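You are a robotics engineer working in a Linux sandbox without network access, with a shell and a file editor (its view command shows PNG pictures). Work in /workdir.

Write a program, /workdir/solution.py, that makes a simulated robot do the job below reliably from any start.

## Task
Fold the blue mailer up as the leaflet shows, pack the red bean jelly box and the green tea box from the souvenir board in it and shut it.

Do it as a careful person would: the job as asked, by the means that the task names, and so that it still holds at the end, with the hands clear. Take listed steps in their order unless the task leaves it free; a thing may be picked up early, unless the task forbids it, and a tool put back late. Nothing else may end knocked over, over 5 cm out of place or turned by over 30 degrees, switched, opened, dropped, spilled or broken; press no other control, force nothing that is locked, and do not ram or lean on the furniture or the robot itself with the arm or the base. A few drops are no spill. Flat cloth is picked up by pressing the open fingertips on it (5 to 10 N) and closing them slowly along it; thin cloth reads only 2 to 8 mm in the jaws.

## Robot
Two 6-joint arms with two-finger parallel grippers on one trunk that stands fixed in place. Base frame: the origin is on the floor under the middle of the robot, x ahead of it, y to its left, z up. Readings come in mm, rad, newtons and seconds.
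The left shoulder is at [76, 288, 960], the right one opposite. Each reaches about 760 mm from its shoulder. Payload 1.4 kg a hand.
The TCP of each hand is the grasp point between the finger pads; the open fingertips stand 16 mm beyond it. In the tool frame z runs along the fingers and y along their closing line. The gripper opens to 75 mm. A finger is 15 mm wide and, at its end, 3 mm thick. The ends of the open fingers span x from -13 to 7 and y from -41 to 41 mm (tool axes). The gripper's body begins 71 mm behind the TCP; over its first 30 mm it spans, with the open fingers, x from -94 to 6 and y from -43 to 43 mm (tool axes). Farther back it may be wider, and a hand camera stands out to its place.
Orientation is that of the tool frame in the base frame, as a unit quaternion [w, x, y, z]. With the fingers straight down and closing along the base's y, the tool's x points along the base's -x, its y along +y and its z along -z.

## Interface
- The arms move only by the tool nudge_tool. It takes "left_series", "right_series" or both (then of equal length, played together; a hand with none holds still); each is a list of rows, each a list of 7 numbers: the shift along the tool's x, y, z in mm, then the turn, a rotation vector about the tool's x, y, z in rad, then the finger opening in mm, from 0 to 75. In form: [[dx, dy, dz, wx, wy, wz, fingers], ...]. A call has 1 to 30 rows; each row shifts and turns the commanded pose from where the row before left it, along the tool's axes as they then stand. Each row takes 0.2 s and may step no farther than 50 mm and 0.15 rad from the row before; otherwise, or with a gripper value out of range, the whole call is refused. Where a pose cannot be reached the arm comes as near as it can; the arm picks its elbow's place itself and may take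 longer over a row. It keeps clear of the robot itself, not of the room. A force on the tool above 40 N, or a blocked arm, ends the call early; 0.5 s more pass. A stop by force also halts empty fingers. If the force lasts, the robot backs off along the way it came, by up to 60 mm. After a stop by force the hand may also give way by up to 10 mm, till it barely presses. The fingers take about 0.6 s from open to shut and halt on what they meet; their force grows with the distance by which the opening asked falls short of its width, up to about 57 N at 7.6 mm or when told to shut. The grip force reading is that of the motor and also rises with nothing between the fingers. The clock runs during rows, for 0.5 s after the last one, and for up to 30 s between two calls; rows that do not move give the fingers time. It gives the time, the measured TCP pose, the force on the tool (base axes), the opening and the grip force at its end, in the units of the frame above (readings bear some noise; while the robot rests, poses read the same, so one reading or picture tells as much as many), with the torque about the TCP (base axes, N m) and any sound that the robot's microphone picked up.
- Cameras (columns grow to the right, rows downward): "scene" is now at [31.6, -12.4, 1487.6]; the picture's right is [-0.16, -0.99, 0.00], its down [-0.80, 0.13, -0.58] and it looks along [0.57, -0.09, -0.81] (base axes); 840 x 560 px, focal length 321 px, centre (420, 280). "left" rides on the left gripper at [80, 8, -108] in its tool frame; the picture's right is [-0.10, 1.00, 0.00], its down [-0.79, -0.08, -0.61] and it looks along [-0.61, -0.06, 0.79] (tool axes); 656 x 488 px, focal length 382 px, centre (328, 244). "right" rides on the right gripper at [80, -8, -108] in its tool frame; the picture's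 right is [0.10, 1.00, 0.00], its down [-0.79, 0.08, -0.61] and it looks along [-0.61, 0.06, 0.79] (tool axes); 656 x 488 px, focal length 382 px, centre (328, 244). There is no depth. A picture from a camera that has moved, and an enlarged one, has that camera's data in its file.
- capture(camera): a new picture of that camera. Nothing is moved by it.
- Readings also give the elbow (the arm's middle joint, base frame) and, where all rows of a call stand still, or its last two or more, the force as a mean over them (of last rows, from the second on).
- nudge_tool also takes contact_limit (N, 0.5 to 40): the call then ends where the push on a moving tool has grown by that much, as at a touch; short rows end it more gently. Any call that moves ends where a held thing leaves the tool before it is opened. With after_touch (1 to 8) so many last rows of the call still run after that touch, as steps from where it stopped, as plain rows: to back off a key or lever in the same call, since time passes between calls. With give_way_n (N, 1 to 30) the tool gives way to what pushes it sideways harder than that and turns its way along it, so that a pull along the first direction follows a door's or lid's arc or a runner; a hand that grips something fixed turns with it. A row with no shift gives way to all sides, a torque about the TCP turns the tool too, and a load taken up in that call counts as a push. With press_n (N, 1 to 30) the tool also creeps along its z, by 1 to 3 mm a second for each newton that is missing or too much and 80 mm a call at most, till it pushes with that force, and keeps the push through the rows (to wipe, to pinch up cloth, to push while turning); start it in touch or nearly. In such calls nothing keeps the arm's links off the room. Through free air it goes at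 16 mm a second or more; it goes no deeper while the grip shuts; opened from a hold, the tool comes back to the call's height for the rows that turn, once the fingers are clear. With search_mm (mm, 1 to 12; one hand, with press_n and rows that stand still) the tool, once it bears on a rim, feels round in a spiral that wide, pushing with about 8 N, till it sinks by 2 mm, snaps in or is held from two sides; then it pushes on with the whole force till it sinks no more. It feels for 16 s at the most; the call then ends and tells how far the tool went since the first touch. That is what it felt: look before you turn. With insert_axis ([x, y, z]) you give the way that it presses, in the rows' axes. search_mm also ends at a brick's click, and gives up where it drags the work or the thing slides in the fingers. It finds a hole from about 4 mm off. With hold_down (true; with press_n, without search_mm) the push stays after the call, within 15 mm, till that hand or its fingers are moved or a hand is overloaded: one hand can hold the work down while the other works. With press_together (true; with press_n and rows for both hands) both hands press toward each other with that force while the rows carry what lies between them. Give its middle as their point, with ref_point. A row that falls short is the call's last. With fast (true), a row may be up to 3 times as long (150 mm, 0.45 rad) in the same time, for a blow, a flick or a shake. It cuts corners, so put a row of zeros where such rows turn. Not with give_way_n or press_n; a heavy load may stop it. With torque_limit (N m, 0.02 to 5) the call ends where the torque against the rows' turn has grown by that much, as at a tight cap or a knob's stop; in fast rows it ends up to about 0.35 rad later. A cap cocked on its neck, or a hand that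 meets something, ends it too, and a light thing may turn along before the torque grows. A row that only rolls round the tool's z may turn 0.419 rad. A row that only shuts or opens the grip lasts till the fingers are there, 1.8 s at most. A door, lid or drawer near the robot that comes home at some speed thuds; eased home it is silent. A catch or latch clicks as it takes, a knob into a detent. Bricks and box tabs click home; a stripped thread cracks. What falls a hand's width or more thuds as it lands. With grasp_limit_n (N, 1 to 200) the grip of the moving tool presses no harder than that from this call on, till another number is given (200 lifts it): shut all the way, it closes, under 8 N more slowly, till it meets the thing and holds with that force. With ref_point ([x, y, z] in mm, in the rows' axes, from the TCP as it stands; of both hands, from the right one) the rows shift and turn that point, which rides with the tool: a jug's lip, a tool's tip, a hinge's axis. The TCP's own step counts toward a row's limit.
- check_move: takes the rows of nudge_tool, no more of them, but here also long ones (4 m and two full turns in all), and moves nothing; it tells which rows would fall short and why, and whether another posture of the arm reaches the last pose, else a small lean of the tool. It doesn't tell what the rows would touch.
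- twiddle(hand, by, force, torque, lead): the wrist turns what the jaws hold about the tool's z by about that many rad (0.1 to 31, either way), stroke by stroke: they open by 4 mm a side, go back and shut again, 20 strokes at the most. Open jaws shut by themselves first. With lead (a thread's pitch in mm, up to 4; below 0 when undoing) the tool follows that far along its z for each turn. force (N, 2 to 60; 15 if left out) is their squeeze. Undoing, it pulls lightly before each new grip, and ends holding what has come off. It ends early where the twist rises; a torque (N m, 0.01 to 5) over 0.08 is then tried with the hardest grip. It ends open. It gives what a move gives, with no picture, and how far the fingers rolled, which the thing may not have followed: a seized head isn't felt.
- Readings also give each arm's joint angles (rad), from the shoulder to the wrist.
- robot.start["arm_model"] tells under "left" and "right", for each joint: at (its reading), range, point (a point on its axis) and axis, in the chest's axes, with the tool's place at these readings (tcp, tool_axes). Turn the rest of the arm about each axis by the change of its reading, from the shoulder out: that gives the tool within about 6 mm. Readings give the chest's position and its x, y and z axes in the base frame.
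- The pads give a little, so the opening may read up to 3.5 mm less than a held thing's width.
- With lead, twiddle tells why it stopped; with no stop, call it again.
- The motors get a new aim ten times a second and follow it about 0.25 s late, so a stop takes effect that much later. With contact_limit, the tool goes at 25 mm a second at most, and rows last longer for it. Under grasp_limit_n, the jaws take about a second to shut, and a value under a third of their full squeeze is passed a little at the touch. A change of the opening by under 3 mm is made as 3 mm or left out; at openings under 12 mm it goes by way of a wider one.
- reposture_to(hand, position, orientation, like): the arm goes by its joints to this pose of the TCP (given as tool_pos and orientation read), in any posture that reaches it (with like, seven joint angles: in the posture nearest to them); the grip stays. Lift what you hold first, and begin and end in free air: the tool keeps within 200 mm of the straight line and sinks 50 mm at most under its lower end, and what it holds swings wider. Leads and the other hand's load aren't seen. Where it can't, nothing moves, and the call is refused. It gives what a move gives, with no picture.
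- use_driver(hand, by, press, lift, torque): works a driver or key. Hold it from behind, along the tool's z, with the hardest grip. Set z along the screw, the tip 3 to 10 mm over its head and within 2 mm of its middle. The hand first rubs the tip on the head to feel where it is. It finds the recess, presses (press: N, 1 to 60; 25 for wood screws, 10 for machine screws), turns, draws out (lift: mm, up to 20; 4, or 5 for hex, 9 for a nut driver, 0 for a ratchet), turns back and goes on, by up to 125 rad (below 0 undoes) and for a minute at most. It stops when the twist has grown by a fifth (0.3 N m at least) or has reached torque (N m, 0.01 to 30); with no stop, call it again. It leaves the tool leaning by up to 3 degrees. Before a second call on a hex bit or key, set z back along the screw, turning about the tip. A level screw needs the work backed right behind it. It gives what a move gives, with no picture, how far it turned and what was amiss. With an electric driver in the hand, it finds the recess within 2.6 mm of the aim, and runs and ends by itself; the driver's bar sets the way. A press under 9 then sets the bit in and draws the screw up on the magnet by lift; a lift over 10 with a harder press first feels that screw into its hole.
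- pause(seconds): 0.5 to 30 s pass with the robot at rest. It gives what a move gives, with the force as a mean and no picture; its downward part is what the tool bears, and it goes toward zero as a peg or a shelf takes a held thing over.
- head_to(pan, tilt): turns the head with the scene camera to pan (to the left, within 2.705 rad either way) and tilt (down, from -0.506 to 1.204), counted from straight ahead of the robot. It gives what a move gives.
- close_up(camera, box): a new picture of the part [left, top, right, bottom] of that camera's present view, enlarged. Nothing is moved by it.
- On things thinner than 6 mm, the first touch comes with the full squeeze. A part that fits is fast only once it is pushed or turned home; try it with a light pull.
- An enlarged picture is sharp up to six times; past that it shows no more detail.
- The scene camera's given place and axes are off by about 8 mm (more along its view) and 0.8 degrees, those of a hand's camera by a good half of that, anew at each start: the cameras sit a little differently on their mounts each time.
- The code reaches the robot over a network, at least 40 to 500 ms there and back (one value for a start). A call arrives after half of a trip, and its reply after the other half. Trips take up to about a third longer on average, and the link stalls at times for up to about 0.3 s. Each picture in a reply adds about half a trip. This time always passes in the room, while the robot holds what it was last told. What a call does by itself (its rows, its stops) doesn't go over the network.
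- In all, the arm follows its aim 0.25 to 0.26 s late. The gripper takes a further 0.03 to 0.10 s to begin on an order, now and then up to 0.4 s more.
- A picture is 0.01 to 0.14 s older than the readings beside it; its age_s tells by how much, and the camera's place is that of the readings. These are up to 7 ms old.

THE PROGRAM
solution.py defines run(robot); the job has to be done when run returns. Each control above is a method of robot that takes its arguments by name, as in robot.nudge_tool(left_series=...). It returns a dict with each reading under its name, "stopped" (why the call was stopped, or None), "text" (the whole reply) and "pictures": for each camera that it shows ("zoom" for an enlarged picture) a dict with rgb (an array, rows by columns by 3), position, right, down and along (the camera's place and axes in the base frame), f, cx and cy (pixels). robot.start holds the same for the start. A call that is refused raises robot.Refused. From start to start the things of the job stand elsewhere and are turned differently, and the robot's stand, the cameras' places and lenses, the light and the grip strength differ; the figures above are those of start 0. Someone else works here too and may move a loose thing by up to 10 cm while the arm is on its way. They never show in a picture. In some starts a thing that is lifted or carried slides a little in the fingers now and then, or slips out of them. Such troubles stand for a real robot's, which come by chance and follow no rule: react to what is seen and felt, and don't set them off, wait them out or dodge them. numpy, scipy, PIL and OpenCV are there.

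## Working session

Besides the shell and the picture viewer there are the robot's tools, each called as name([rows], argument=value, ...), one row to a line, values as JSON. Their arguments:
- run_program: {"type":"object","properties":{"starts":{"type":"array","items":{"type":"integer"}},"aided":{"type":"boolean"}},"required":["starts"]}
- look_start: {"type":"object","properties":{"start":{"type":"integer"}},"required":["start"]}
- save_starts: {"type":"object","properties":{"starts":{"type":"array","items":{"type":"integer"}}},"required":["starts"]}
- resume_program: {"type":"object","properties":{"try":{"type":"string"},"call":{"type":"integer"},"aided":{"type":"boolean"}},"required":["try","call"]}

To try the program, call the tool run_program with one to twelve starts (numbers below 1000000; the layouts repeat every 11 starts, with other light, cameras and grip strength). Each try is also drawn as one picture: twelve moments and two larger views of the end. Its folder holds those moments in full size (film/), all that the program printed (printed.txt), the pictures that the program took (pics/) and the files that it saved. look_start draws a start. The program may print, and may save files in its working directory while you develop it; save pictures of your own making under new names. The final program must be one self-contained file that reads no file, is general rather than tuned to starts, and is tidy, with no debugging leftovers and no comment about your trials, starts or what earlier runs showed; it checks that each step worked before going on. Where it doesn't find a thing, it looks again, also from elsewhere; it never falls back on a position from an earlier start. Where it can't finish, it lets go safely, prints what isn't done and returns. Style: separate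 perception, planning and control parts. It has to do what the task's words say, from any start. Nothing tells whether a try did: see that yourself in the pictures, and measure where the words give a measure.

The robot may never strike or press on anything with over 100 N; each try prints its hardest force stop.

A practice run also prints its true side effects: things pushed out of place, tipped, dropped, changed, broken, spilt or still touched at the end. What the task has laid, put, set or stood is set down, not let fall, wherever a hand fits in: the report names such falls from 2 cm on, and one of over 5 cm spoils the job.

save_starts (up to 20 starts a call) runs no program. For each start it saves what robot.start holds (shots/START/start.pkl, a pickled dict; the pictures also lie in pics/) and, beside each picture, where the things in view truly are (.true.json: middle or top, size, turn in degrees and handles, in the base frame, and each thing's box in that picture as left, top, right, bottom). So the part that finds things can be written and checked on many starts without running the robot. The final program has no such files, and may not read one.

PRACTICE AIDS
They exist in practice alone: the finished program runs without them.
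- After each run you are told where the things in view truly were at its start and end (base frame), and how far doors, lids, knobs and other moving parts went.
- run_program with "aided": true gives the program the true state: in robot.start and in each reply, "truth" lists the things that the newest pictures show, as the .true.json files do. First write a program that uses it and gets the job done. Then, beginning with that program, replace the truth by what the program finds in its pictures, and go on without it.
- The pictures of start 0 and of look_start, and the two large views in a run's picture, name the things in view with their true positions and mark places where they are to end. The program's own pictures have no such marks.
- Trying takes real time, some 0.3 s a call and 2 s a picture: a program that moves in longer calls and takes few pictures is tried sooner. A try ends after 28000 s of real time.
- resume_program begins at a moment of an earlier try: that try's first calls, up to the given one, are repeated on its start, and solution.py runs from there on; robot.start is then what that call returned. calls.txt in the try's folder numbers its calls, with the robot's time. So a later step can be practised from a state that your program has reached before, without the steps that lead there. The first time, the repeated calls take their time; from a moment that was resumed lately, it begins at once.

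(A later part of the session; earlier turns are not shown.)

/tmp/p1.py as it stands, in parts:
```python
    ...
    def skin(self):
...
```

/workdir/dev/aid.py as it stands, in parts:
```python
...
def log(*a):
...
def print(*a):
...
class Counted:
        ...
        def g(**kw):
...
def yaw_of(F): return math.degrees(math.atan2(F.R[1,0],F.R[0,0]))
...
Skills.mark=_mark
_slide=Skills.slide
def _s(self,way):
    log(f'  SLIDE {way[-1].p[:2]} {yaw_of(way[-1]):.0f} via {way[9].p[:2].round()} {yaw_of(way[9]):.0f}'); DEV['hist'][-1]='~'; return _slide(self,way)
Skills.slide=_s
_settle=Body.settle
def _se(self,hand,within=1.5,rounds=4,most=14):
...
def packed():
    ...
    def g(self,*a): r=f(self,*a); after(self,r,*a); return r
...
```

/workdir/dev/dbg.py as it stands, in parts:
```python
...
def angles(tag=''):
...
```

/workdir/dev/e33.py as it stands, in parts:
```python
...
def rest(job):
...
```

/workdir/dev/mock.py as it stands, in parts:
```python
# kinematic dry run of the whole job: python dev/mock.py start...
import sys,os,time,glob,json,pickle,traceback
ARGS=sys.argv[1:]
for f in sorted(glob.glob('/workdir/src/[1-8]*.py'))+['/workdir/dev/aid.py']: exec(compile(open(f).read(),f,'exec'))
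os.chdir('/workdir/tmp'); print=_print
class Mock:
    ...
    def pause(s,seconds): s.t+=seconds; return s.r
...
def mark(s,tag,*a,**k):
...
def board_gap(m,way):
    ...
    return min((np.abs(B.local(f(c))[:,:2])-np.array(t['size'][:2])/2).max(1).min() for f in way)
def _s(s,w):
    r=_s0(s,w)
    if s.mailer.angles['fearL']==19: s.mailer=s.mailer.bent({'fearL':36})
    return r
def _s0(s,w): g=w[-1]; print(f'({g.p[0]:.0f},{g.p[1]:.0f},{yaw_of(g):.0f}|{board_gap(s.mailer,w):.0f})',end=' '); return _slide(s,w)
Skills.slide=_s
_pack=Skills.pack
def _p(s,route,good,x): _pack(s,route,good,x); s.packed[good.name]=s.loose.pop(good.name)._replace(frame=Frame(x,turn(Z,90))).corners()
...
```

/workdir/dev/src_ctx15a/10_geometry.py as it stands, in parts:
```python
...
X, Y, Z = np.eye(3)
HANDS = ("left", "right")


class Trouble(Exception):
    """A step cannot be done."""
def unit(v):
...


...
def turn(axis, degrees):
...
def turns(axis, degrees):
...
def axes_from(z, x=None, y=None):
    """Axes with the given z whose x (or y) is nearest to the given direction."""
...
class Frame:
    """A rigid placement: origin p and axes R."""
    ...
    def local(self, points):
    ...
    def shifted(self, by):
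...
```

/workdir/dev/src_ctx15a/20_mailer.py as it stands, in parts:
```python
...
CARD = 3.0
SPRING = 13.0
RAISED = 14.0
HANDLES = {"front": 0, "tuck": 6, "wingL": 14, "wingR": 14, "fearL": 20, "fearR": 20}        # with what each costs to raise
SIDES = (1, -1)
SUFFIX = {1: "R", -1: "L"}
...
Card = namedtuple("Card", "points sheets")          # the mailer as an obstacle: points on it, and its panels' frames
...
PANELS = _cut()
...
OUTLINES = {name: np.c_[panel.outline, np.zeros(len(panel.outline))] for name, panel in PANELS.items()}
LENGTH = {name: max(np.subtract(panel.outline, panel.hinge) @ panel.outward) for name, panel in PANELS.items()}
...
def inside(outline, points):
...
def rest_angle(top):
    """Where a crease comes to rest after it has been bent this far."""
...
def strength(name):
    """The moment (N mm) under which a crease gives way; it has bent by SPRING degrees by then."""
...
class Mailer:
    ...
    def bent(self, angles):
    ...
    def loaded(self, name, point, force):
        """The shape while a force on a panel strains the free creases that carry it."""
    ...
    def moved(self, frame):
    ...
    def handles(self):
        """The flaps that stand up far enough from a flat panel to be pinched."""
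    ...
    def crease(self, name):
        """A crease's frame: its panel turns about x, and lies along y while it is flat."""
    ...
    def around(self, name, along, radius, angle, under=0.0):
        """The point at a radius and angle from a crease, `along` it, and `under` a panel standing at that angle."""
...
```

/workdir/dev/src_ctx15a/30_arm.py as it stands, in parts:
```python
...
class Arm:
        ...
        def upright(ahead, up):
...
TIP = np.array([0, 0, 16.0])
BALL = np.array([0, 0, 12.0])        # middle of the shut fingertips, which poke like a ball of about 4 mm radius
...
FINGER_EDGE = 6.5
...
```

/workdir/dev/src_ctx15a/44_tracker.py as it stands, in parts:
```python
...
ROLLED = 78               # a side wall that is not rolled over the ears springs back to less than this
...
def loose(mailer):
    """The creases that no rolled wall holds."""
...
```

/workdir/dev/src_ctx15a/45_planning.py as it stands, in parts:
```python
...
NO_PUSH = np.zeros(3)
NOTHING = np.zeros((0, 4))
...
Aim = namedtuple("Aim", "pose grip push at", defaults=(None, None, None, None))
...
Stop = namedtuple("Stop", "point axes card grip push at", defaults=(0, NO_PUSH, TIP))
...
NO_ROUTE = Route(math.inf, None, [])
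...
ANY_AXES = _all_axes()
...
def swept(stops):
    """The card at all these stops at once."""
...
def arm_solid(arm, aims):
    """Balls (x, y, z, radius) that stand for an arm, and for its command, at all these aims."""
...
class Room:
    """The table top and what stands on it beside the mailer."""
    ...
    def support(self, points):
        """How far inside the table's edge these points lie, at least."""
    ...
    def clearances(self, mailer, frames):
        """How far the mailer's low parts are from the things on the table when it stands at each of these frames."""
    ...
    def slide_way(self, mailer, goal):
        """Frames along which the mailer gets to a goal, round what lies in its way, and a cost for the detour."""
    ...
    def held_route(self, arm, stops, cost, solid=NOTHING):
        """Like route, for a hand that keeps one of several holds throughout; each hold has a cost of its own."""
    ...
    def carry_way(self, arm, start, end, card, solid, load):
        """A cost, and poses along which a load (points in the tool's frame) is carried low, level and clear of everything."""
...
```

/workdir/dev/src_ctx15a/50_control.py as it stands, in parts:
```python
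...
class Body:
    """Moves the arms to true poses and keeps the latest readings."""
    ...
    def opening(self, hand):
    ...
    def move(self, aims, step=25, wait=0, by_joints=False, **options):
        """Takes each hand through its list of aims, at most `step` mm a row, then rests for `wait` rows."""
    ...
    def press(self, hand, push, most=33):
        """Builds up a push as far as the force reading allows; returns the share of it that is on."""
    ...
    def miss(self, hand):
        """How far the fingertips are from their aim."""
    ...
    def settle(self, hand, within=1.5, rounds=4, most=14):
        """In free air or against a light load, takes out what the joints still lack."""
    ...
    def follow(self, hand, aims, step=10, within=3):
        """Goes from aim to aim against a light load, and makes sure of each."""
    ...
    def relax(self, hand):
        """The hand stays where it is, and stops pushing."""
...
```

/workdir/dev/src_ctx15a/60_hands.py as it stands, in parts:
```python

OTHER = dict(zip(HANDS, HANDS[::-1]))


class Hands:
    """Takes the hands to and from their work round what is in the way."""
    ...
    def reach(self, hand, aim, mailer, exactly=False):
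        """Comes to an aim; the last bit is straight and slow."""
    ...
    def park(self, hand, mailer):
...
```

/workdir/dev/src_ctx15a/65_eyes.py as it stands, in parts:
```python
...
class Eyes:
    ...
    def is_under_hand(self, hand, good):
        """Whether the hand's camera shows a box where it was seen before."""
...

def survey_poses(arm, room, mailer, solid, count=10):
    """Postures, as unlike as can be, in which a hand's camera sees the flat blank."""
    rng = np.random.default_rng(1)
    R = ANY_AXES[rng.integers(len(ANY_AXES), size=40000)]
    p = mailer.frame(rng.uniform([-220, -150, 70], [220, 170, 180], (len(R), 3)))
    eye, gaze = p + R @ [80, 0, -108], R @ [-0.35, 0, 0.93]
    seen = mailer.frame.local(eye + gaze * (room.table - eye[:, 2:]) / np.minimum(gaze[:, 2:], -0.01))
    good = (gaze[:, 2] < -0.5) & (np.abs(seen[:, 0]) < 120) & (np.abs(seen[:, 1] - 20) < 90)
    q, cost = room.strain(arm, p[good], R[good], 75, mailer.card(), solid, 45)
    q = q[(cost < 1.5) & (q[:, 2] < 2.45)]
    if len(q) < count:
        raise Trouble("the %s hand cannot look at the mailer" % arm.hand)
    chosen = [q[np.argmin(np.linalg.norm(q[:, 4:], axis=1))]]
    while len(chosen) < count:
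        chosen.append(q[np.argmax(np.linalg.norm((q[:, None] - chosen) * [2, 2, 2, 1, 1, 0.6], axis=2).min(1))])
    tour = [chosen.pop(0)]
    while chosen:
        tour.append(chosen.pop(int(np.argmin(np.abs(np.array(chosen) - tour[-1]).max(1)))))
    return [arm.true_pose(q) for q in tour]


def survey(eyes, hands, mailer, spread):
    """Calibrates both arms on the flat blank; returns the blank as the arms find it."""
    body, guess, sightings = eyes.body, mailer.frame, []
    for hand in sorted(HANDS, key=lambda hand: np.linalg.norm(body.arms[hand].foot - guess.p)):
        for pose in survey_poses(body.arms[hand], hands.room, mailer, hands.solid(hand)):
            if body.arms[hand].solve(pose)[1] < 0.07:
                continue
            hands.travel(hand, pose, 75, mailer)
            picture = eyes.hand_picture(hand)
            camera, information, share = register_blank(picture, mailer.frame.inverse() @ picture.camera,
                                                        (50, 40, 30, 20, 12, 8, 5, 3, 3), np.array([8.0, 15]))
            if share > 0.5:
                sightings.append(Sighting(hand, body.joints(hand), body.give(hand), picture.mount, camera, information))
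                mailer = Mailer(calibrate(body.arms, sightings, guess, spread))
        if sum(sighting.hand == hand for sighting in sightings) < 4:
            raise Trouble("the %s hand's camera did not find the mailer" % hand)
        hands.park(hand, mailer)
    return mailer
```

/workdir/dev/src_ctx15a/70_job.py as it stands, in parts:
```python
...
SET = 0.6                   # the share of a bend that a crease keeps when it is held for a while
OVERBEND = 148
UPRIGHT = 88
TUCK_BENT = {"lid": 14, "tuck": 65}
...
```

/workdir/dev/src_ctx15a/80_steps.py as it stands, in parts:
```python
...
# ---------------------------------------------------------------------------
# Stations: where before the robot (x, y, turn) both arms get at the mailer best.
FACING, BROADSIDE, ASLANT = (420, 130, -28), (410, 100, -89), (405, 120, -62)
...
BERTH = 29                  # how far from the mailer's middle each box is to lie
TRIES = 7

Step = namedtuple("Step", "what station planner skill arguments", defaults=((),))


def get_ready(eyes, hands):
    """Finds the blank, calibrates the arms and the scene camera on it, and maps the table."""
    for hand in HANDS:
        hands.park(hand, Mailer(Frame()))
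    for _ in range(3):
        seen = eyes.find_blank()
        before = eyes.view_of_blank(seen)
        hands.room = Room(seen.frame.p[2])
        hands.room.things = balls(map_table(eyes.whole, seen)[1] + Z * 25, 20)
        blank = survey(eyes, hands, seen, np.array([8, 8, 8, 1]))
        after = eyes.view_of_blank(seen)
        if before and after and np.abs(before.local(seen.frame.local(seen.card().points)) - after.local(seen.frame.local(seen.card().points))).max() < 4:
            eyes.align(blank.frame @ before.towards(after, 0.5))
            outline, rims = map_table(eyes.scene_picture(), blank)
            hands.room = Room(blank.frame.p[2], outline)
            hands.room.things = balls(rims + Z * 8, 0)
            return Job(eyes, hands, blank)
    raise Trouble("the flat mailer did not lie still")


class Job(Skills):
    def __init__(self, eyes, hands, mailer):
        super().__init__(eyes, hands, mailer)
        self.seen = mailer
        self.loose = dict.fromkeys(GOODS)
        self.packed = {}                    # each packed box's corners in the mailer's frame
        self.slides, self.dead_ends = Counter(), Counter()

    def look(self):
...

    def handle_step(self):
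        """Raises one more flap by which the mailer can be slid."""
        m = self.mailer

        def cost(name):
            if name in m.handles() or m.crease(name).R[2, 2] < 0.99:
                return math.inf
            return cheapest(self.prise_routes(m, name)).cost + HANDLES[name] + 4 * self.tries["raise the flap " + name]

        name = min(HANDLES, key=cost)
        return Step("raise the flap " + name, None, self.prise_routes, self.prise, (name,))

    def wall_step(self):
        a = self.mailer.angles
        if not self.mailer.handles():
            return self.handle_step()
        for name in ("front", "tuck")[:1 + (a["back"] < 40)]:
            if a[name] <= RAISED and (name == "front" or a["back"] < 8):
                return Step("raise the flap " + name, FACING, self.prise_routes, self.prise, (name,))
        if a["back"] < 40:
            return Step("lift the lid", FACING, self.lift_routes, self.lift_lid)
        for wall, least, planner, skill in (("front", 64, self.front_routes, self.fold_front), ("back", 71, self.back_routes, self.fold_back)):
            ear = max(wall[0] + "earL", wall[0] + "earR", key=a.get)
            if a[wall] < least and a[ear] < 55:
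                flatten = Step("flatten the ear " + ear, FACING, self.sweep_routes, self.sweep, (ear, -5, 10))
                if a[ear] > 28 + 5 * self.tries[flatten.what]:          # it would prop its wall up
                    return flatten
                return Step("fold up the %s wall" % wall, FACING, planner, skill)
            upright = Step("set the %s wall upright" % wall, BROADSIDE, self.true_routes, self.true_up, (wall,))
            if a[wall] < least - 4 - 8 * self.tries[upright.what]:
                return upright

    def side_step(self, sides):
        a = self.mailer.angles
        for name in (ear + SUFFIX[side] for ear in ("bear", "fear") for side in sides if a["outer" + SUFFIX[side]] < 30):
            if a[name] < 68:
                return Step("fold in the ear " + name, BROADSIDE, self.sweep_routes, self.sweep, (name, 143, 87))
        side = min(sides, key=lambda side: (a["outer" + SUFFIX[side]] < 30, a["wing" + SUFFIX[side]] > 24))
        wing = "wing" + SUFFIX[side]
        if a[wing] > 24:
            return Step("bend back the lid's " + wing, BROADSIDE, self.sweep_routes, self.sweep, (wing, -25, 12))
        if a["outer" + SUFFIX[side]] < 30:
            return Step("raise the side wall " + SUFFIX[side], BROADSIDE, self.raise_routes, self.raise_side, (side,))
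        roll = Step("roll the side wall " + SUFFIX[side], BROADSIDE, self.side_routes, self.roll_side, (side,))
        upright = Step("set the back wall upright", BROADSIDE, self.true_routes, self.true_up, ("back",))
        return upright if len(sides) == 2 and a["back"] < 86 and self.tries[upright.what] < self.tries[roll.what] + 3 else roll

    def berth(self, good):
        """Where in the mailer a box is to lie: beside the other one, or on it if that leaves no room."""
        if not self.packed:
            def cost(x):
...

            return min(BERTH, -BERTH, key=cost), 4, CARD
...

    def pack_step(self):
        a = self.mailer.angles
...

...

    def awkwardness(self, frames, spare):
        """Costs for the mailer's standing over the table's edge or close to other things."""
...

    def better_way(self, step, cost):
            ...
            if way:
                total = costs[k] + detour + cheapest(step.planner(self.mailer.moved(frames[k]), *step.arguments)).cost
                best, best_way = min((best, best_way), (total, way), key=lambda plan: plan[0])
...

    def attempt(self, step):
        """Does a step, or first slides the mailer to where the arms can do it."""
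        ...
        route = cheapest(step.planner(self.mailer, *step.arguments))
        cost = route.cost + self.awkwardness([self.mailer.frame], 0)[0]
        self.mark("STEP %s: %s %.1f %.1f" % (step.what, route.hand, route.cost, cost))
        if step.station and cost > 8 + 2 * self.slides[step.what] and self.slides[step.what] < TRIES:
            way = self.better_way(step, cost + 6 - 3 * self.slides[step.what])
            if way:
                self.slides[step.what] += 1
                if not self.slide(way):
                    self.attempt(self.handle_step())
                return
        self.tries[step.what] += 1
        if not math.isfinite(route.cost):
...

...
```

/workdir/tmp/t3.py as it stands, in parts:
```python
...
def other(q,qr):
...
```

```bash
cd /workdir && cat > src/55_planner.py <<'E'
SET = 0.6                   # the share of a bend that a crease keeps when it is held for a while
OVERBEND = 148
UPRIGHT = 88
TUCK_BENT = {"lid": 14, "tuck": 65}
BERTH = 29                  # how far from the mailer's middle each box is to lie
PLACES = {"front": (-60, -30, 30, 60), "tuck": (-40, 0, 40), "wing": (0,), "fear": (0,)}       # for the jaws, along a crease
# How a side wall is rolled: angles of its three creases, the fingertip's radius, the tool's angle, opening and push.
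ROLL = np.array([(50, 0, 0, 52, 65, 0, 0), (70, 8, 8, 52, 68, 20, 1), (90, 12, 10, 52, 72, 45, 2),
                 (90, 40, 12, 53, 75, 62, 2), (90, 68, 12, 54, 76, 72, 2), (90, 92, 14, 54, 78, 70, 3),
                 (90, 95, 30, 55, 82, 61, 4), (90, 95, 48, 56, 86, 49, 5), (90, 95, 62, 57, 90, 35, 5)])
# Stations: where before the robot (x, y, turn) both arms get at the mailer best, and what may be tried round them.
FACING, BROADSIDE, ASLANT = (420, 130, -28), (410, 100, -89), (405, 120, -62)
DETOURS = np.array(list(product(range(-45, 106, 15), range(-150, 201, 25), range(-28, 29, 7))))
DETOUR_SCALE = np.array([50, 90, 14])


def cheapest(routes):
    return min(routes, key=lambda route: route.cost, default=NO_ROUTE)


class Straddles:
    """The ways to set the jaws across a flap: places along its crease, leans in its plane, and either finger inside."""

    def __init__(self, name, places, leans):
        self.name = name
        self.along, self.lean, self.flip = np.array(list(product(places, leans, SIDES)), float).T
        self.axes = np.array([turn(Z, lean) @ axes_from(-Y, y=Z * flip) for lean, flip in zip(self.lean, self.flip)])
        self.corner = TIP - np.outer(np.sign(self.axes[:, 1, 0].round(3)), X) * FINGER_EDGE
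        self.cost = (self.lean / 15) ** 2

    def stop(self, mailer, radius, angle, tool, grip, push=NO_PUSH, inner=0.0, under=0.0):
        """The fingertips' leading corner, `inner` towards the inner finger, lies at a radius and angle from the crease.

        The tool stands as if it held the flap at the angle `tool`.
        """
        return Stop(mailer.around(self.name, self.along, radius, angle, under),
                    mailer.crease(self.name).R @ turn(X, tool) @ self.axes, mailer.card(without=[self.name]),
                    grip, push, self.corner + np.outer(self.flip, Y) * inner)

    def astride(self, mailer, radius, angle, tool):
        """Two stops that bring the open jaws down over the edge of a flap, which may lie aslant between them."""
        slant = (LENGTH[self.name] - radius) * math.sin(math.radians(tool - angle))
        stop = self.stop(mailer, radius, angle, tool, round(abs(slant)) + 17, NO_PUSH, slant / 2)
        return [stop._replace(at=stop.at + Z * (LENGTH[self.name] - radius + 10)), stop]


def poke(mailer, name, along, angle, radius, under=5.0, force=0.0):
    """The stop at which the shut fingertips push a panel, which stands at an angle, square to its face."""
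    shape = mailer.bent({name: angle})
    push = shape.crease(name).R @ turn(X, angle) @ Z * force
    shape = shape.loaded(name, shape.around(name, along, radius, angle), push)
    return Stop(shape.around(name, along, radius, angle, under), ANY_AXES, shape.card(), 0, push, BALL)


class Planner:
    """Lists, for each thing that is done to a mailer `m`, the routes by which the hands can do it."""

    def __init__(self, room, arms, tries):
        self.room, self.arms, self.tries = room, arms, tries

    # Routes for either hand, and what the other hand does meanwhile.

    def held_routes(self, stops, cost):
        return [self.room.held_route(arm, stops, cost) for arm in self.arms.values()]

    def free_routes(self, stops):
        return [self.room.route(arm, stops) for arm in self.arms.values()]

    def with_holder(self, m, route, stops, spots, force=15):
        """Adds the other hand, pressing on one of the spots (x, y, cost), to a route."""
        if not math.isfinite(route.cost):
            return route
        solid, card = arm_solid(self.arms[route.hand], route.aims), swept(stops)
        points = [m.frame([x, y, RIM_HEIGHT if abs(x) == RIM else CARD + 4]) for x, y, _ in spots]
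        holds = [self.room.press(self.arms[OTHER[route.hand]], point, force, card, solid) for point in points]
        costs = [hold.cost + spot[2] for hold, spot in zip(holds, spots)]
        return route._replace(cost=route.cost + min(costs), hold=holds[np.argmin(costs)].aims)

    def poke_routes(self, m, stops, spots):
        return [self.with_holder(m, route, stops, spots) for route in self.free_routes(stops)]

    def with_rim_held(self, m, stops, cost, side):
        return [self.with_holder(m, route, stops, [(side * RIM, y, abs(y) / 20) for y in (20, 0, -20)], 13)
                for route in self.held_routes(stops, cost)]

    def with_front_held(self, m, route, stops, places=(-65, -45, -25, 25, 45, 65), force=12):
        """Adds the other hand, holding the front wall upright and down, to a route."""
        if not math.isfinite(route.cost):
            return route
        ways = Straddles("front", places, range(-60, 61, 10))
        now = m.angles["front"]
        points = swept(stops).points
        card = Card(points[m.frame.local(points)[:, 1] > -50], {})
        holds = ways.astride(m, 35, now, 85)
        holds += [ways.stop(m, 35, UPRIGHT, 85, 0), ways.stop(m, 35, UPRIGHT, UPRIGHT, 0, -Z * force)._replace(card=card)]
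        holds += ways.astride(m, 35, max(now, 55), 85)[::-1]
        hold = self.room.held_route(self.arms[OTHER[route.hand]], holds, ways.cost / 8 + np.abs(ways.along) / 20,
                                    arm_solid(self.arms[route.hand], route.aims))
        return route._replace(cost=route.cost + hold.cost, hold=hold.aims)

    # Where the mailer should stand, and how it gets there.

    def awkwardness(self, m, frames, spare):
        """Costs for the mailer's standing over the table's edge or close to other things."""
        overhang = np.array([max(0, spare - 5 - self.room.support(frame(OUTLINES["floor"]))) for frame in frames])
        gaps = self.room.clearances(m, frames)
        return np.where(gaps < spare / 2, np.inf, (overhang / 8) ** 2 + (np.maximum(0, 1.5 * spare - gaps) / 7) ** 2)

    def better_way(self, m, step, cost):
        """The way to a place near the step's station at which it costs clearly less, or None."""
        frames = [Frame([x, y, self.room.table], turn(Z, yaw)) for x, y, yaw in step.station + DETOURS]
        detours = DETOURS / DETOUR_SCALE
        costs = (detours ** 2).sum(1) + self.awkwardness(m, frames, 22)
        best, best_way, planned = cost - 2, None, 0
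        while costs.min() + 4 < min(best, 40) and planned < (12 if best_way else 30):
            k = np.argmin(costs)
            detour, way = self.room.slide_way(m, frames[k])
            if way:
                total = costs[k] + detour + cheapest(step.routes(m.moved(frames[k]), *step.arguments)).cost
                best, best_way = min((best, best_way), (total, way), key=lambda plan: plan[0])
            planned += 1 if way else 0.3
            costs[np.linalg.norm(detours - detours[k], axis=1) < 0.55] = np.inf
        return best_way

    def slide_routes(self, m, name, frames):
        ways = Straddles(name, PLACES[name.rstrip("LR")], range(-45, 46, 15))
        now, r = m.angles[name], LENGTH[name] - 22
        routes = []
        for first, last in sorted({(max(now, a), max(now, b)) for a in (42, 62, 80) for b in (42, 65, 88)}):
            stops = ways.astride(m, r, now, first)
            stops += [ways.stop(m.moved(frame), r, angle, angle, 0, -Z * 2)
                      for frame, angle in zip(frames, np.linspace(first, last, len(frames)))]
            stops += ways.astride(m.moved(frames[-1]), r, max(now, rest_angle(max(first, last))), last)[::-1]
            cost = ways.cost / 2 + (first - now) ** 2 / 300 + (last - now) / 30 + np.linalg.norm(PANELS[name].hinge) / 40
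            routes += self.held_routes(stops, cost)
        return routes

    def slide_route(self, m, way):
        """The route that slides the mailer along a way, or as much of it as one hold allows, and where it ends."""
        plans = []
        for frames, fine in ((way[::3], 0), (way[:13:2], 12), (way[:7], 24)):
            route = cheapest(route for name in m.handles() for route in self.slide_routes(m, name, frames))
            plans.append((route.cost + fine, route, frames[-1]))
            if route.cost < 15:
                break
        return min(plans, key=lambda plan: plan[0])[1:]

    def next_handle(self, m):
        """The flat flap that is best raised for sliding the mailer by it."""
        def cost(name):
            if name in m.handles() or m.crease(name).R[2, 2] < 0.99:
                return math.inf
            return cheapest(self.prise_routes(m, name)).cost + HANDLES[name] + 4 * self.tries[RAISE + name]

        return min(HANDLES, key=cost)

    # The front and back walls and their ears.

    def prise_routes(self, m, name):
        ways = Straddles(name, PLACES[name.rstrip("LR")], range(-36, 37, 12))
        grip = min(75, LENGTH[name] + 10)
        push = -Z * 27 - m.crease(name).R[:, 1] * 4
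        tried = self.tries[RAISE + name]
        dip = (-3.2, -4.7, -2.5, -6)[tried % 4]
        stops = [ways.stop(m, -7, 0, 90 + dip, grip, -Z * 2, grip / 2 + 1.5, -CARD / 2)]
        stops += [ways.stop(m, -7, 0, 90 + roll, grip - 7, push, grip / 2 - 1, -CARD / 2) for roll in (dip, 7, 16, 28, 42)]
        cost = 2 * ways.cost + (tried > 1) * 4 * (ways.along != np.take(np.unique(ways.along), tried, mode="wrap"))
        return self.held_routes(stops, np.where([self.room.support(spot) > 5 for spot in stops[0].point], cost, np.inf))

    def lift_routes(self, m):
        ways = Straddles("tuck", PLACES["tuck"], range(-45, 46, 15))
        back, lid, tuck = (m.angles[name] for name in ("back", "lid", "tuck"))
        spots = [(x, y, -y / 30) for x in (-60, 0, 60) for y in (-40, -20)]
        routes = []
        for first, top in product((45, 70), (135, 125, 115)):
            stops = ways.astride(m, 36, tuck, max(tuck, first - back - lid))
            for angle, tool in np.linspace((back, max(back + lid + tuck, first)), (top, top - 10), 8):
                shape = m.bent({"back": angle, "lid": lid if angle == back else 0})
                bend = tool - angle - shape.angles["lid"]
                stops.append(ways.stop(shape, 36, bend, bend, 0, shape.panels["lid"].R[:, 1] * 6 * (angle > back)))
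            stops += [ways.stop(m.bent({"back": angle}), 36, -10, -10, 0) for angle in (0.85 * top, 0.7 * top)]
            stops += ways.astride(m.bent({"back": SET * top, "lid": 0}), 36, 3, -5)[::-1]
            cost = ways.cost / 2 + np.abs(ways.along) / 20 + (first - 45) / 15 + (135 - top) / 5
            routes += [self.with_holder(m, route, stops, spots) for route in self.held_routes(stops, cost)]
        return routes

    def front_routes(self, m):
        ways = Straddles("front", PLACES["front"], range(-36, 37, 12))
        now, top, r = m.angles["front"], 140, LENGTH["front"] - 16
        routes = []
        for first, turned in sorted({(max(now, a), b) for a in (40, 52, 64) for b in (130, 118)}):
            stops = ways.astride(m, r, now, first)
            stops += [ways.stop(m, r, angle, angle, 0, -Z * 3) for angle in np.linspace(first, turned, 6)]
            stops += [ways.stop(m, r, turned + (top - turned) * share, turned, 0, -Z * push, inner)
                      for share, push, inner in ((0.3, 4, -1), (0.65, 5, -3), (1, 7, -4))]
            stops += [ways.stop(m, r, top, turned, 20, NO_PUSH, -10, under) for under in (10, 75)]
            routes += self.held_routes(stops, ways.cost + (first - now) ** 2 / 400 + (130 - turned) / 4)
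        return routes

    def back_routes(self, m):
        now, routes = m.angles["back"], []
        places = [(now, 115, 30), (now, 115, 12)]
        places += [(angle, r, 5, 2.5) for angle, r in zip(np.linspace(now + 5, 130, 4), (115, 115, 110, 90))]
        places += [(OVERBEND, 55, 5, 4), (120, 80, 8), (100, 100, 8), (88, 120, 16)]
        for x in (-55, 0, 55):
            spots = [(side * far, y, abs(side * far - x) / 30)
                     for side in SIDES for far, y in ((115, -30), (140, -44), (185, -38))]
            routes += self.poke_routes(m, [poke(m, "back", x, *place) for place in places], spots)
        return routes

    def true_routes(self, m, name):
        now, routes = m.angles[name], []
        for x, r in product((-70, 70), (52, 100) if name == "back" else (52,)):
            places = [(now, r, 25), (now, r, 10), ((now + 92) / 2, r, 5, 1), (92, r, 4, 330 / r), (88, r, 8), (85, r, 16)]
            stops = [poke(m, name, x, *place) for place in places]
            routes += self.poke_routes(m, stops, [(-50, 0, 0), (0, 0, 0), (50, 0, 0)])
        return routes

    def sweep_routes(self, m, name, to, rest):
        now, r = m.angles[name], LENGTH[name] - 10
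        way, up = np.sign(to - now), np.sign(m.crease(name).R[2, 0])
        stops = [poke(m, name, -14 * up, now, radius, way * 14) for radius in (r + 25, r)]
        stops += [poke(m, name, up * np.interp(angle, (0, 90), (-13, -6)), angle, r, way * 5, way * strength(name) / r)
                  for angle in np.linspace(now + way * 8, to, 2 + int(abs(to - now) / 25))]
        stops += [poke(m, name, 0, angle, r, way * under) for angle, under in (((to + rest) / 2, 8), (rest, 18))]
        return self.poke_routes(m, stops, [(-PANELS[name].outward[0] * x, 0, x / 100) for x in (0, 30, 60)])

    # The side walls.

    def raise_routes(self, m, side):
        places = [(16, radius, radius * math.tan(math.radians(16)) - 8) for radius in (150, 114)]
        places += [(angle, 120, 5, 1) for angle in (16, 35, 55, 75, 95)] + [(75, 120, 8), (52, 120, 16)]
        stops = [poke(m, "outer" + SUFFIX[side], 35 * side, *place) for place in places]
        return [self.with_front_held(m, route, stops, (-25 * side, -45 * side), 0) for route in self.free_routes(stops)]

    def roll_routes(self, m, side):
        outer, top, inner = (part + SUFFIX[side] for part in ("outer", "top", "inner"))
        ways = Straddles(inner, (-25, -12, 0, 12, 25), range(-48, 49, 8))
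        now = [m.angles[name] for name in (outer, top, inner)]

        def stop(wall, strip, flap, radius, tool, grip, force=0, under=2):
            shape = m.bent({outer: wall, top: strip, "front": UPRIGHT})
            push = (shape.crease(inner).R @ turn(X, flap) @ Z if flap < 30 else -Z) * force
            return ways.stop(shape, radius, flap, tool - wall - strip, grip, push, grip / 2 + 1, under)

        curl, curls = now[1] + now[2], ROLL[:, 1] + ROLL[:, 2]
        if curl < 45:
            stops = [stop(*now, 52, 66, 0, under=under) for under in (30, 12)]
            stops += [stop(*row) for row in ROLL[ROLL[:, 0] + curls > sum(now) + 15]]
        else:
            radius, tool, grip = (np.interp(curl, curls, ROLL[:, k]) for k in (3, 4, 5))
            stops = [stop(wall, *now[1:], radius, tool - 0.8 * (90 - wall), min(grip + 6, 75), under=5)
                     for wall in np.linspace(now[0], 90, 3)]
            stops.insert(0, stops[0]._replace(at=stops[0].at + Z * curl / 2.5))
            stops += [stop(*row) for row in ROLL[curls > curl + 10]]
        stops += [stop(90, 90, 90, radius, 90, 30, under=10) for radius in (56, -20)]
        routes = self.held_routes(stops, ways.cost / 4 + np.abs(ways.along) / 25)
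        if m.angles["outer" + SUFFIX[-side]] > 80:
            spots = [(-side * x, y, 0) for x in (30, 55, RIM) for y in (-25, 0)]
            return [self.with_holder(m, route, stops, spots, 12) for route in routes]
        return [self.with_front_held(m, route, stops) for route in routes]

    # The boxes.

    def berth(self, m, good, loose, packed):
        """Where in the mailer a box is to lie: beside the other one, or on it if that leaves no room."""
        if not packed:
            def cost(x):
                return sum(min(50, cheapest(self.pack_routes(m, box, (x if box is good else -x, 4, CARD))).cost)
                           for box in loose if box)

            return min(BERTH, -BERTH, key=cost), 4, CARD
        (other,) = packed
        side = -np.sign(other[:, 0].mean())
        x = max(BERTH, (side * other[:, 0]).max() + good.size[1] / 2 + 10)
        return (side * x, 4, CARD) if x + good.size[1] / 2 < 70 else (other[:, 0].mean(), 4, other[:, 2].max())

    def pack_routes(self, m, good, berth):
        holds = product((-12, 0, 12), range(-48, 49, 6), range(-20, 21, 10), (-8, 0, 8), SIDES, SIDES)
        along, lean, skew, tilt, flip, end = np.array(list(holds)).T
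        axes = turns(X, tilt) @ turns(Z, skew) @ turns(Y, lean + 180) @ turns(Z, 90 + 90 * flip)
        corner = TIP - np.outer(np.sign(axes[:, 2, 0].round(3)), X) * FINGER_EDGE - np.outer(np.abs(tilt) / 3, -Z)
        there = m.frame.R @ turns(Z, 90 * end)
        width = good.size[1]
        wide, lift = (width + 14, 90) if m.holds(good.frame.p) else (75, 60)

        def stop(foot, R, height, grip):
            return Stop(foot + along[:, None] * R[..., 0] + Z * (5 + height), R @ axes, m.card(), grip, NO_PUSH, corner)

        stops = [stop(good.frame.p, good.frame.R, height, grip) for height, grip in ((45, wide), (0, wide), (lift, width))]
        stops += [stop(m.frame(berth - Y * short), there, height, width + wider)
                  for short, height, wider in ((45, 92, 0), (5, 88, 0), (3, 30, 0), (0, 0, 0), (0, 0, 9), (0, 80, 9))]
        cost = (lean / 30) ** 2 + np.abs(along) / 10 + (skew / 10) ** 2 + np.abs(tilt) / 4
        bare = Room(self.room.table)
        bare.slack = self.room.slack

        def with_carry(arm):
            route = bare.held_route(arm, stops, cost)
            if not math.isfinite(route.cost):
                return route
            taken, lifted, gate = (aim.pose for aim in route.aims[1:4])
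            carry, _ = self.room.carry_way(arm, lifted, gate, m.card(), NOTHING, taken.local(good.skin()))
            return route._replace(cost=route.cost + carry / 15)

        return [with_carry(arm) for arm in self.arms.values()]

    # The lid.

    def open_routes(self, m):
        lid, tuck, routes = m.angles["lid"], m.angles["tuck"], []
        for side, tool in product(SIDES, (55, 35)):
            ways = Straddles("tuck", (side * 10, side * 30), range(-45, 46, 15))
            first = min(tuck, tool - lid)
            stops = ways.astride(m, 38, tuck, first)
            stops += [ways.stop(m.bent({"lid": a}), 38, b, b, 0) for a, b in np.linspace((lid, first), (-12, 15), 5)]
            stops += ways.astride(m.bent({"lid": 0}), 38, max(tuck, 5), 10)[::-1]
            routes += self.with_rim_held(m, stops, ways.cost / 4 + (55 - tool) / 8, side)
        return routes

    def wing_routes(self, m, name, to, rest):
        now, r = m.angles[name], LENGTH[name] - 10
        low = -16 * np.sign(m.crease(name).R[2, 0])
        stops = [poke(m, name, low, now, radius, 14) for radius in (r + 25, r)]
        stops += [poke(m, name, low, angle, r, 5, 1.8) for angle in np.linspace(now + 8, to, 2 + int((to - now) / 25))]
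        stops += [poke(m, name, low, angle, r, under) for angle, under in ((0.8 * to, 8), (rest, 18))]
        return [self.with_front_held(m, route, stops) for route in self.free_routes(stops)]

    def bend_routes(self, m):
        lid, tuck, routes = m.angles["lid"], m.angles["tuck"], []
        for side, tool in product(SIDES, (55, 42)):
            ways = Straddles("tuck", (side * 10, side * 30), range(-45, 46, 15))
            stops = ways.astride(m, 38, tuck, tuck)
            stops += [ways.stop(m.bent({"lid": a}), 38, b, b, 0)
                      for a, b in [*np.linspace((lid, tuck), (tool - 103, 103), 4), (tool - 56, 56)]]
            for ahead, bend, force, under in ((0, 58, 0, 4), (13, 70, 3, 2), (19, 85, 4, 2), (24, 100, 4, 2),
                                              (28, 112, 4, 2), (15, 66, 0, 10)):
                shape = m.bent({"lid": tool - 58 + ahead, "tuck": bend})
                stops.append(ways.stop(shape, 38, bend, 58 - ahead, 28, shape.panels["tuck"].R[:, 2] * force, -14, under))
            stops += [stops[-1]._replace(at=stops[-1].at + Z * 30)]
            routes += self.with_rim_held(m, stops, ways.cost / 4 + (55 - tool) / 8, side)
        route = cheapest(routes)
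        if math.isfinite(route.cost):           # the bent flap will bar the front wall, by which the mailer is slid
            route = route._replace(cost=route.cost + min(30, cheapest(self.tuck_routes(m.bent(TUCK_BENT))).cost))
        return [route]

    def tuck_routes(self, m):
        def stop(lid, tuck, slack, force=0, under=2, radius=35):
            shape = m.bent({"lid": lid, "tuck": tuck})
            _, y, z = turn(X, tuck) @ Y * radius + Y * 36
            grip, tool = min(75, math.hypot(y, z) + slack), max(least - lid, math.degrees(math.atan2(z, y)) - 90)
            return ways.stop(shape, radius, tuck, tool, grip, shape.panels["tuck"].R[:, 2] * force, grip / 2, under)

        now, routes = (m.angles["lid"], m.angles["tuck"]), []
        for side, least in product(SIDES, (-20, -8)):
            ways = Straddles("tuck", (side * 20, side * 40), range(-45, 46, 15))
            first = stop(*now, 16, 0, 6)
            stops = [first._replace(at=first.at + Z * 25), first]
            stops += [stop(a, b, 8, 3) for a, b in np.linspace(now, (45, 112), 4)[1:]]
            stops += [stop(57, 112, 6, 3), stop(68, 110, 6, 3), stop(74, 108, 6, 3, radius=30), stop(71, 104, 14, radius=30)]
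            stops += [stops[-1]._replace(at=stops[-1].at + Z * 35)]
            routes += self.with_rim_held(m, stops, ways.cost / 2 + (20 + least) / 10, side)
        return routes

    def shut_routes(self, m):
        stops = [poke(m, "lid", 0, m.angles["lid"], 90, under) for under in (25, 10)]
        stops += [poke(m.bent({"tuck": 90}), "lid", 0, 90, 90, under) for under in (5, 30)]
        return self.free_routes(stops)


E
cat > src/66_skills.py <<'E'
class Skills:
    """What the hands can do with the mailer. Each skill carries out one planned route and notes what it meant to change."""

    def __init__(self, eyes, hands, mailer):
        self.eyes, self.hands, self.body = eyes, hands, hands.body
        self.mailer = mailer
        self.latched, self.pressed_home = set(), False
        self.jams = Counter()               # how often each step was stopped by force
        self.holder, self.parting = "right", []
        self.doubted = np.zeros(3)          # where a hand's camera last missed a box

    # Taking hold and letting go.

    def take(self, hand, aims):
        """Pinches a flap: over it, astride it, and with it in line with the fingers."""
        body = self.body
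        self.hands.reach(hand, aims[0], self.mailer)
        body.settle(hand)
        body.move({hand: [aims[1]]}, step=10, grasp_limit_n=200)
        body.move({hand: [Aim(grip=aims[1].grip - 15 if aims[1].grip > 26 else 0)]}, wait=1)
        body.move({hand: [aims[2]]}, step=10, wait=1)
        if body.opening(hand) < 1:
            raise Trouble("the flap is not between the fingers")

    def hold_for(self, route):
        """Holds the mailer for a route; returns the working hand and its aims."""
        _, hand, aims, hold = route
        self.holder = OTHER[hand]
        if len(hold) == 1:
            self.hands.reach(self.holder, hold[0], self.mailer, exactly=True)
        else:
            self.take(self.holder, hold)
            self.body.move({self.holder: hold[3:4]})
            self.mailer = self.mailer.bent({"front": UPRIGHT})
        self.parting = hold[4:]
        drift = self.body.miss(self.holder) * (X + Y)
        self.mailer = self.mailer.moved(self.mailer.frame.shifted(drift))
        return hand, [aim._replace(pose=aim.pose.shifted(drift)) for aim in aims]

    def begin(self, route):
        """Holds the mailer and brings the working hand to its first aim."""
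        hand, aims = self.hold_for(route)
        self.hands.reach(hand, aims[0], self.mailer)
        self.body.settle(hand)
        return hand, aims

    def leave(self, hand, angles):
        self.mailer = self.mailer.bent(angles)
        self.hands.leave(hand, self.mailer)

    def end(self, hand, angles):
        """Takes first the working hand and then the holding one off the mailer."""
        self.leave(hand, angles)
        if self.parting:
            self.body.relax(self.holder)
            self.body.move({self.holder: [Aim(grip=self.parting[0].grip), Aim(), *self.parting]}, step=10)
        self.hands.leave(self.holder, self.mailer)

    def let_go(self, hands=HANDS):
        """Frees the hands from their work: first the one that does not hold the mailer down."""
        body = self.body
        for hand in sorted(hands, key=lambda hand: hand == self.holder):
            with suppress(Trouble):
                body.relax(hand)
                wider = min(75, body.opening(hand) + 16 * (body.opening(hand) > 1))
                body.move({hand: [Aim(grip=wider)]}, wait=2, grasp_limit_n=200)
                self.hands.leave(hand, self.mailer)

    def clear(self):
        """Parks both arms; one may have to make way for the other."""
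        waiting = [OTHER[self.holder], self.holder]
        for _ in range(4):
            for hand in list(waiting):
                with suppress(Trouble):
                    self.hands.park(hand, self.mailer)
                    waiting.remove(hand)
            if not waiting:
                return
            self.let_go(waiting)

    def slide(self, route, end):
        """Slides the mailer over the table by a raised flap."""
        body = self.body
        _, hand, aims, _ = route
        self.take(hand, aims)
        body.move({hand: aims[3:-2]}, step=20)
        body.settle(hand, 4, 2, math.inf)
        self.mailer = self.mailer.moved(end)
        body.relax(hand)
        body.move({hand: [aims[-2]._replace(grip=aims[-2].grip - 12), *aims[-2:]]}, step=10)
        self.hands.leave(hand, self.mailer)

    # The front and back walls and their ears.

    def prise(self, route, name):
        """Raises a flat panel: one fingertip presses beside the crease, the other takes the edge, and the hand rolls."""
        body = self.body
        _, hand, aims, _ = route
        self.hands.reach(hand, aims[0], self.mailer, exactly=True)
        share = body.press(hand, aims[1].push * Z, 36 - 3 * self.jams[RAISE + name])
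        aims = [aim._replace(push=aim.push * share) for aim in aims]
        body.move({hand: [aims[1]]}, wait=1, grasp_limit_n=12)
        body.move({hand: [Aim(grip=0)]}, wait=2)
        snug = max(body.opening(hand), LENGTH[name]) - 5.5
        body.move({hand: [aim._replace(grip=grip) for aim, grip in zip(aims[2:], (0, 0, snug, snug))]}, step=22)
        last = body.drives[hand].pose
        away = last.shifted(Z * 5 - last.R[:, 2] * 10)
        body.move({hand: [Aim(last, 75, NO_PUSH), Aim(away)]}, step=8, grasp_limit_n=200)
        self.leave(hand, {name: 19})

    def lift_lid(self, route):
        """Takes the lid by its raised tuck flap and draws it up, taut, so that the back wall rises with it."""
        body = self.body
        hand, aims = self.hold_for(route)
        self.take(hand, aims)
        body.move({hand: aims[3:6]}, step=12)
        body.move({hand: aims[6:-4]}, step=12)
        body.move({hand: [Aim(push=NO_PUSH)]})
        body.pause(8)
        body.move({hand: aims[-4:]}, step=15)
        self.end(hand, {"back": 66, "tuck": 5})

    def overbend(self, hand, name, way, under):
        """Presses a wall, whose ears by now bear on the side panels, just so far over and keeps it there for a while."""
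        body, force, held = self.body, 8, 0
        while held < 5:
            body.move({hand: [Aim(push=way * force)]}, wait=5)
            _, y, z = self.mailer.crease(name).local(body.pose(hand)(body.drives[hand].at))
            lack = OVERBEND - math.degrees(math.atan2(z, y) + under / math.hypot(y, z))
            held += lack < 2.5 or force == 19 or held > 0
            force = np.clip(force + np.clip(lack - 1, -4, 2.5), 3, 19)

    def fold_front(self, route):
        """Takes the raised front wall by its edge, folds it right over and presses it down."""
        body = self.body
        _, hand, aims, _ = route
        self.take(hand, aims)
        body.move({hand: aims[3:8]}, step=20)
        body.move({hand: aims[8:11]}, step=15, wait=1, grasp_limit_n=8)
        self.overbend(hand, "front", -Z, 1.5)
        body.move({hand: aims[11:]}, step=10, grasp_limit_n=200)
        self.leave(hand, {"front": 78})

    def fold_back(self, route):
        """A fingertip pushes the back wall over from behind, so far that it springs back no more than to upright."""
        body = self.body
        hand, aims = self.begin(route)
        body.follow(hand, aims[1:2], within=4)
        body.move({hand: aims[2:-3]}, step=15)
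        self.overbend(hand, "back", unit(unit(aims[-4].push) - Z), 4)
        body.move({hand: aims[-3:]}, step=15)
        self.end(hand, {"back": SET * OVERBEND})

    def true_up(self, route, name):
        """Pushes a wall that has sagged until its ears stand on the floor."""
        body = self.body
        hand, aims = self.begin(route)
        body.follow(hand, aims[1:3], within=3)
        body.move({hand: aims[3:4]}, step=8)
        body.pause(8)
        body.move({hand: aims[4:]}, step=4)
        self.end(hand, {name: UPRIGHT})

    def sweep(self, route, name, _, rest):
        """A fingertip sweeps an ear or a wing round, past the angle at which it is to rest."""
        body = self.body
        hand, aims = self.begin(route)
        body.follow(hand, aims[1:-2], within=4)
        body.pause(8)
        body.move({hand: aims[-2:]}, step=10)
        self.end(hand, {name: rest})

    # The side walls.

    def raise_side(self, route, side):
        """One hand tips the mailer up by its front wall, so that a fingertip of the other gets under a side wall."""
        body, up = self.body, self.mailer.frame.R @ [0, 4, 30]
        hand, aims = self.begin(route)
        down = body.drives[self.holder].pose
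        body.move({self.holder: [Aim(push=NO_PUSH), Aim(down.shifted(up))]}, step=8)
        body.settle(self.holder, 3, 4, 25)
        body.follow(hand, aims[1:2])
        body.move({hand: aims[2:3], self.holder: [Aim(down), Aim(push=-Z * 8)]}, step=6)
        body.move({hand: aims[3:-2]}, step=12)
        body.pause(8)
        body.move({hand: aims[-2:]}, step=12)
        self.end(hand, {"outer" + SUFFIX[side]: 50})

    def roll_side(self, route, side):
        """Rolls a raised side wall over the ears and squeezes it until its tabs click home."""
        body = self.body
        hand, aims = self.begin(route)
        body.clicked = False
        body.follow(hand, aims[1:-2], within=4)
        low = aims[-2].pose.shifted(-Z * 7)
        for attempt in range(3):
            if attempt:
                body.relax(hand)
                body.move({hand: [Aim(grip=30), aims[-3]._replace(push=-Z * 4 * attempt)]}, wait=1, grasp_limit_n=200)
            body.move({hand: [Aim(low, 10, -Z * 4), Aim(grip=0)]}, step=8, wait=2)
            if not body.clicked and body.opening(hand) < 11:
                body.move({hand: [Aim(), Aim(), Aim(push=-Z * 20)]}, wait=5, grasp_limit_n=7)
            if body.clicked:
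                break
        if body.clicked or self.mailer.angles["outer" + SUFFIX[side]] > ROLLED:
            self.latched.add(side)
        body.relax(hand)
        body.move({hand: [Aim(grip=30), aims[-2], aims[-1]]}, step=15, grasp_limit_n=200)
        self.end(hand, {part + SUFFIX[side]: 90 for part in ("outer", "top", "inner")} | {"front": UPRIGHT})

    # The boxes.

    def pick(self, hand, aims, good):
        body = self.body
        self.hands.reach(hand, aims[0], self.mailer)
        body.settle(hand)
        trusted = self.mailer.holds(good.frame.p) or np.linalg.norm(good.frame.p - self.doubted) < 5
        if not trusted and not self.eyes.is_under_hand(hand, good):
            self.doubted = good.frame.p
            raise Trouble("the box is not where it was seen")
        body.follow(hand, aims[1:2], within=2)
        body.move({hand: [Aim(grip=min(aims[1].grip, max(good.size[1:]) + 14))]})
        body.move({hand: [Aim(grip=0)]}, wait=9, grasp_limit_n=6)

    def check_held(self, hand, good):
        if not 12 < self.body.opening(hand) < max(good.size[1:]) + 10:
            raise Trouble("the box is not in the fingers as it should be")

    def set_down(self, hand, pose):
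        body = self.body
        body.move({hand: [Aim(pose), Aim(push=-Z * 3)]}, step=6)
        release = Aim(pose, min(75, body.opening(hand) + 10), NO_PUSH)
        body.move({hand: [release, Aim(), Aim(), Aim(pose.shifted(Z * 80))]}, step=10, grasp_limit_n=200)

    def pack(self, route, good, _):
        """Takes a box gently by its sides and sets it down in the mailer, or back where it was if it can't get there."""
        m, body = self.mailer, self.body
        _, hand, aims, _ = route
        self.pick(hand, aims, good)
        off = Frame(aims[1].pose.local(body.pose(hand).p) * (X + Z))
        taken, lifted, gate, over, low, berth = (aim.pose @ off for aim in aims[1:7])
        load = taken.local(good.skin())
        try:
            self.check_held(hand, good)
            body.move({hand: [Aim(lifted)]}, step=12, wait=2)
            self.check_held(hand, good)
            self.hands.carry(hand, gate, load, m)
            for pose in (over, low):
                self.check_held(hand, good)
                body.follow(hand, [Aim(pose)], within=2)
            self.check_held(hand, good)
        except Trouble:
            if body.opening(hand) > 12:
                body.relax(hand)
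                body.move({hand: [Aim(body.pose(hand).shifted(Z * (gate.p[2] - body.pose(hand).p[2])))]}, step=12)
                self.hands.carry(hand, lifted, load, m)
                self.set_down(hand, taken)
            raise
        self.set_down(hand, berth)
        self.hands.leave(hand, m)

    # The lid.

    def open_lid(self, route):
        """Takes a lid that leans over the mailer by its tuck flap and sets it upright."""
        body = self.body
        hand, aims = self.hold_for(route)
        self.take(hand, aims)
        body.move({hand: aims[3:-2]}, step=15)
        body.pause(4)
        body.move({hand: aims[-2:]}, step=10)
        self.end(hand, {"lid": 0})

    def bend_tuck(self, route):
        """The jaws turn the tuck flap as far as the wrist allows, then open and push its edge on round."""
        body = self.body
        hand, aims = self.hold_for(route)
        self.take(hand, aims)
        body.move({hand: aims[3:6]}, step=15)
        body.pause(6)
        body.move({hand: aims[6:8]}, step=15, wait=1)
        for aim in aims[8:12]:
            body.move({hand: [aim]}, step=8)
        body.settle(hand, 3, 2, 25)
        body.pause(4)
        body.move({hand: aims[12:]}, step=10)
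        self.end(hand, TUCK_BENT)

    def tuck_in(self, route):
        """The jaws, astride the lid's front edge, squeeze the tuck flap in and lead it down behind the front wall."""
        body = self.body
        hand, aims = self.begin(route)
        body.follow(hand, aims[1:-2], within=2.5)
        body.pause(5)
        body.move({hand: aims[-2:]}, step=8)
        self.end(hand, {"lid": 68, "tuck": 104})

    def shut(self, route):
        """Presses the lid home."""
        body = self.body
        _, hand, aims, _ = route
        self.hands.reach(hand, aims[0], self.mailer)
        body.settle(hand)
        body.move({hand: [aims[1], aims[2]._replace(push=-Z * 4), Aim(push=-Z * 12)]}, step=6, wait=3)
        self.pressed_home = self.mailer.frame.local(body.pose(hand)(TIP))[2] < 72
        body.pause(8)
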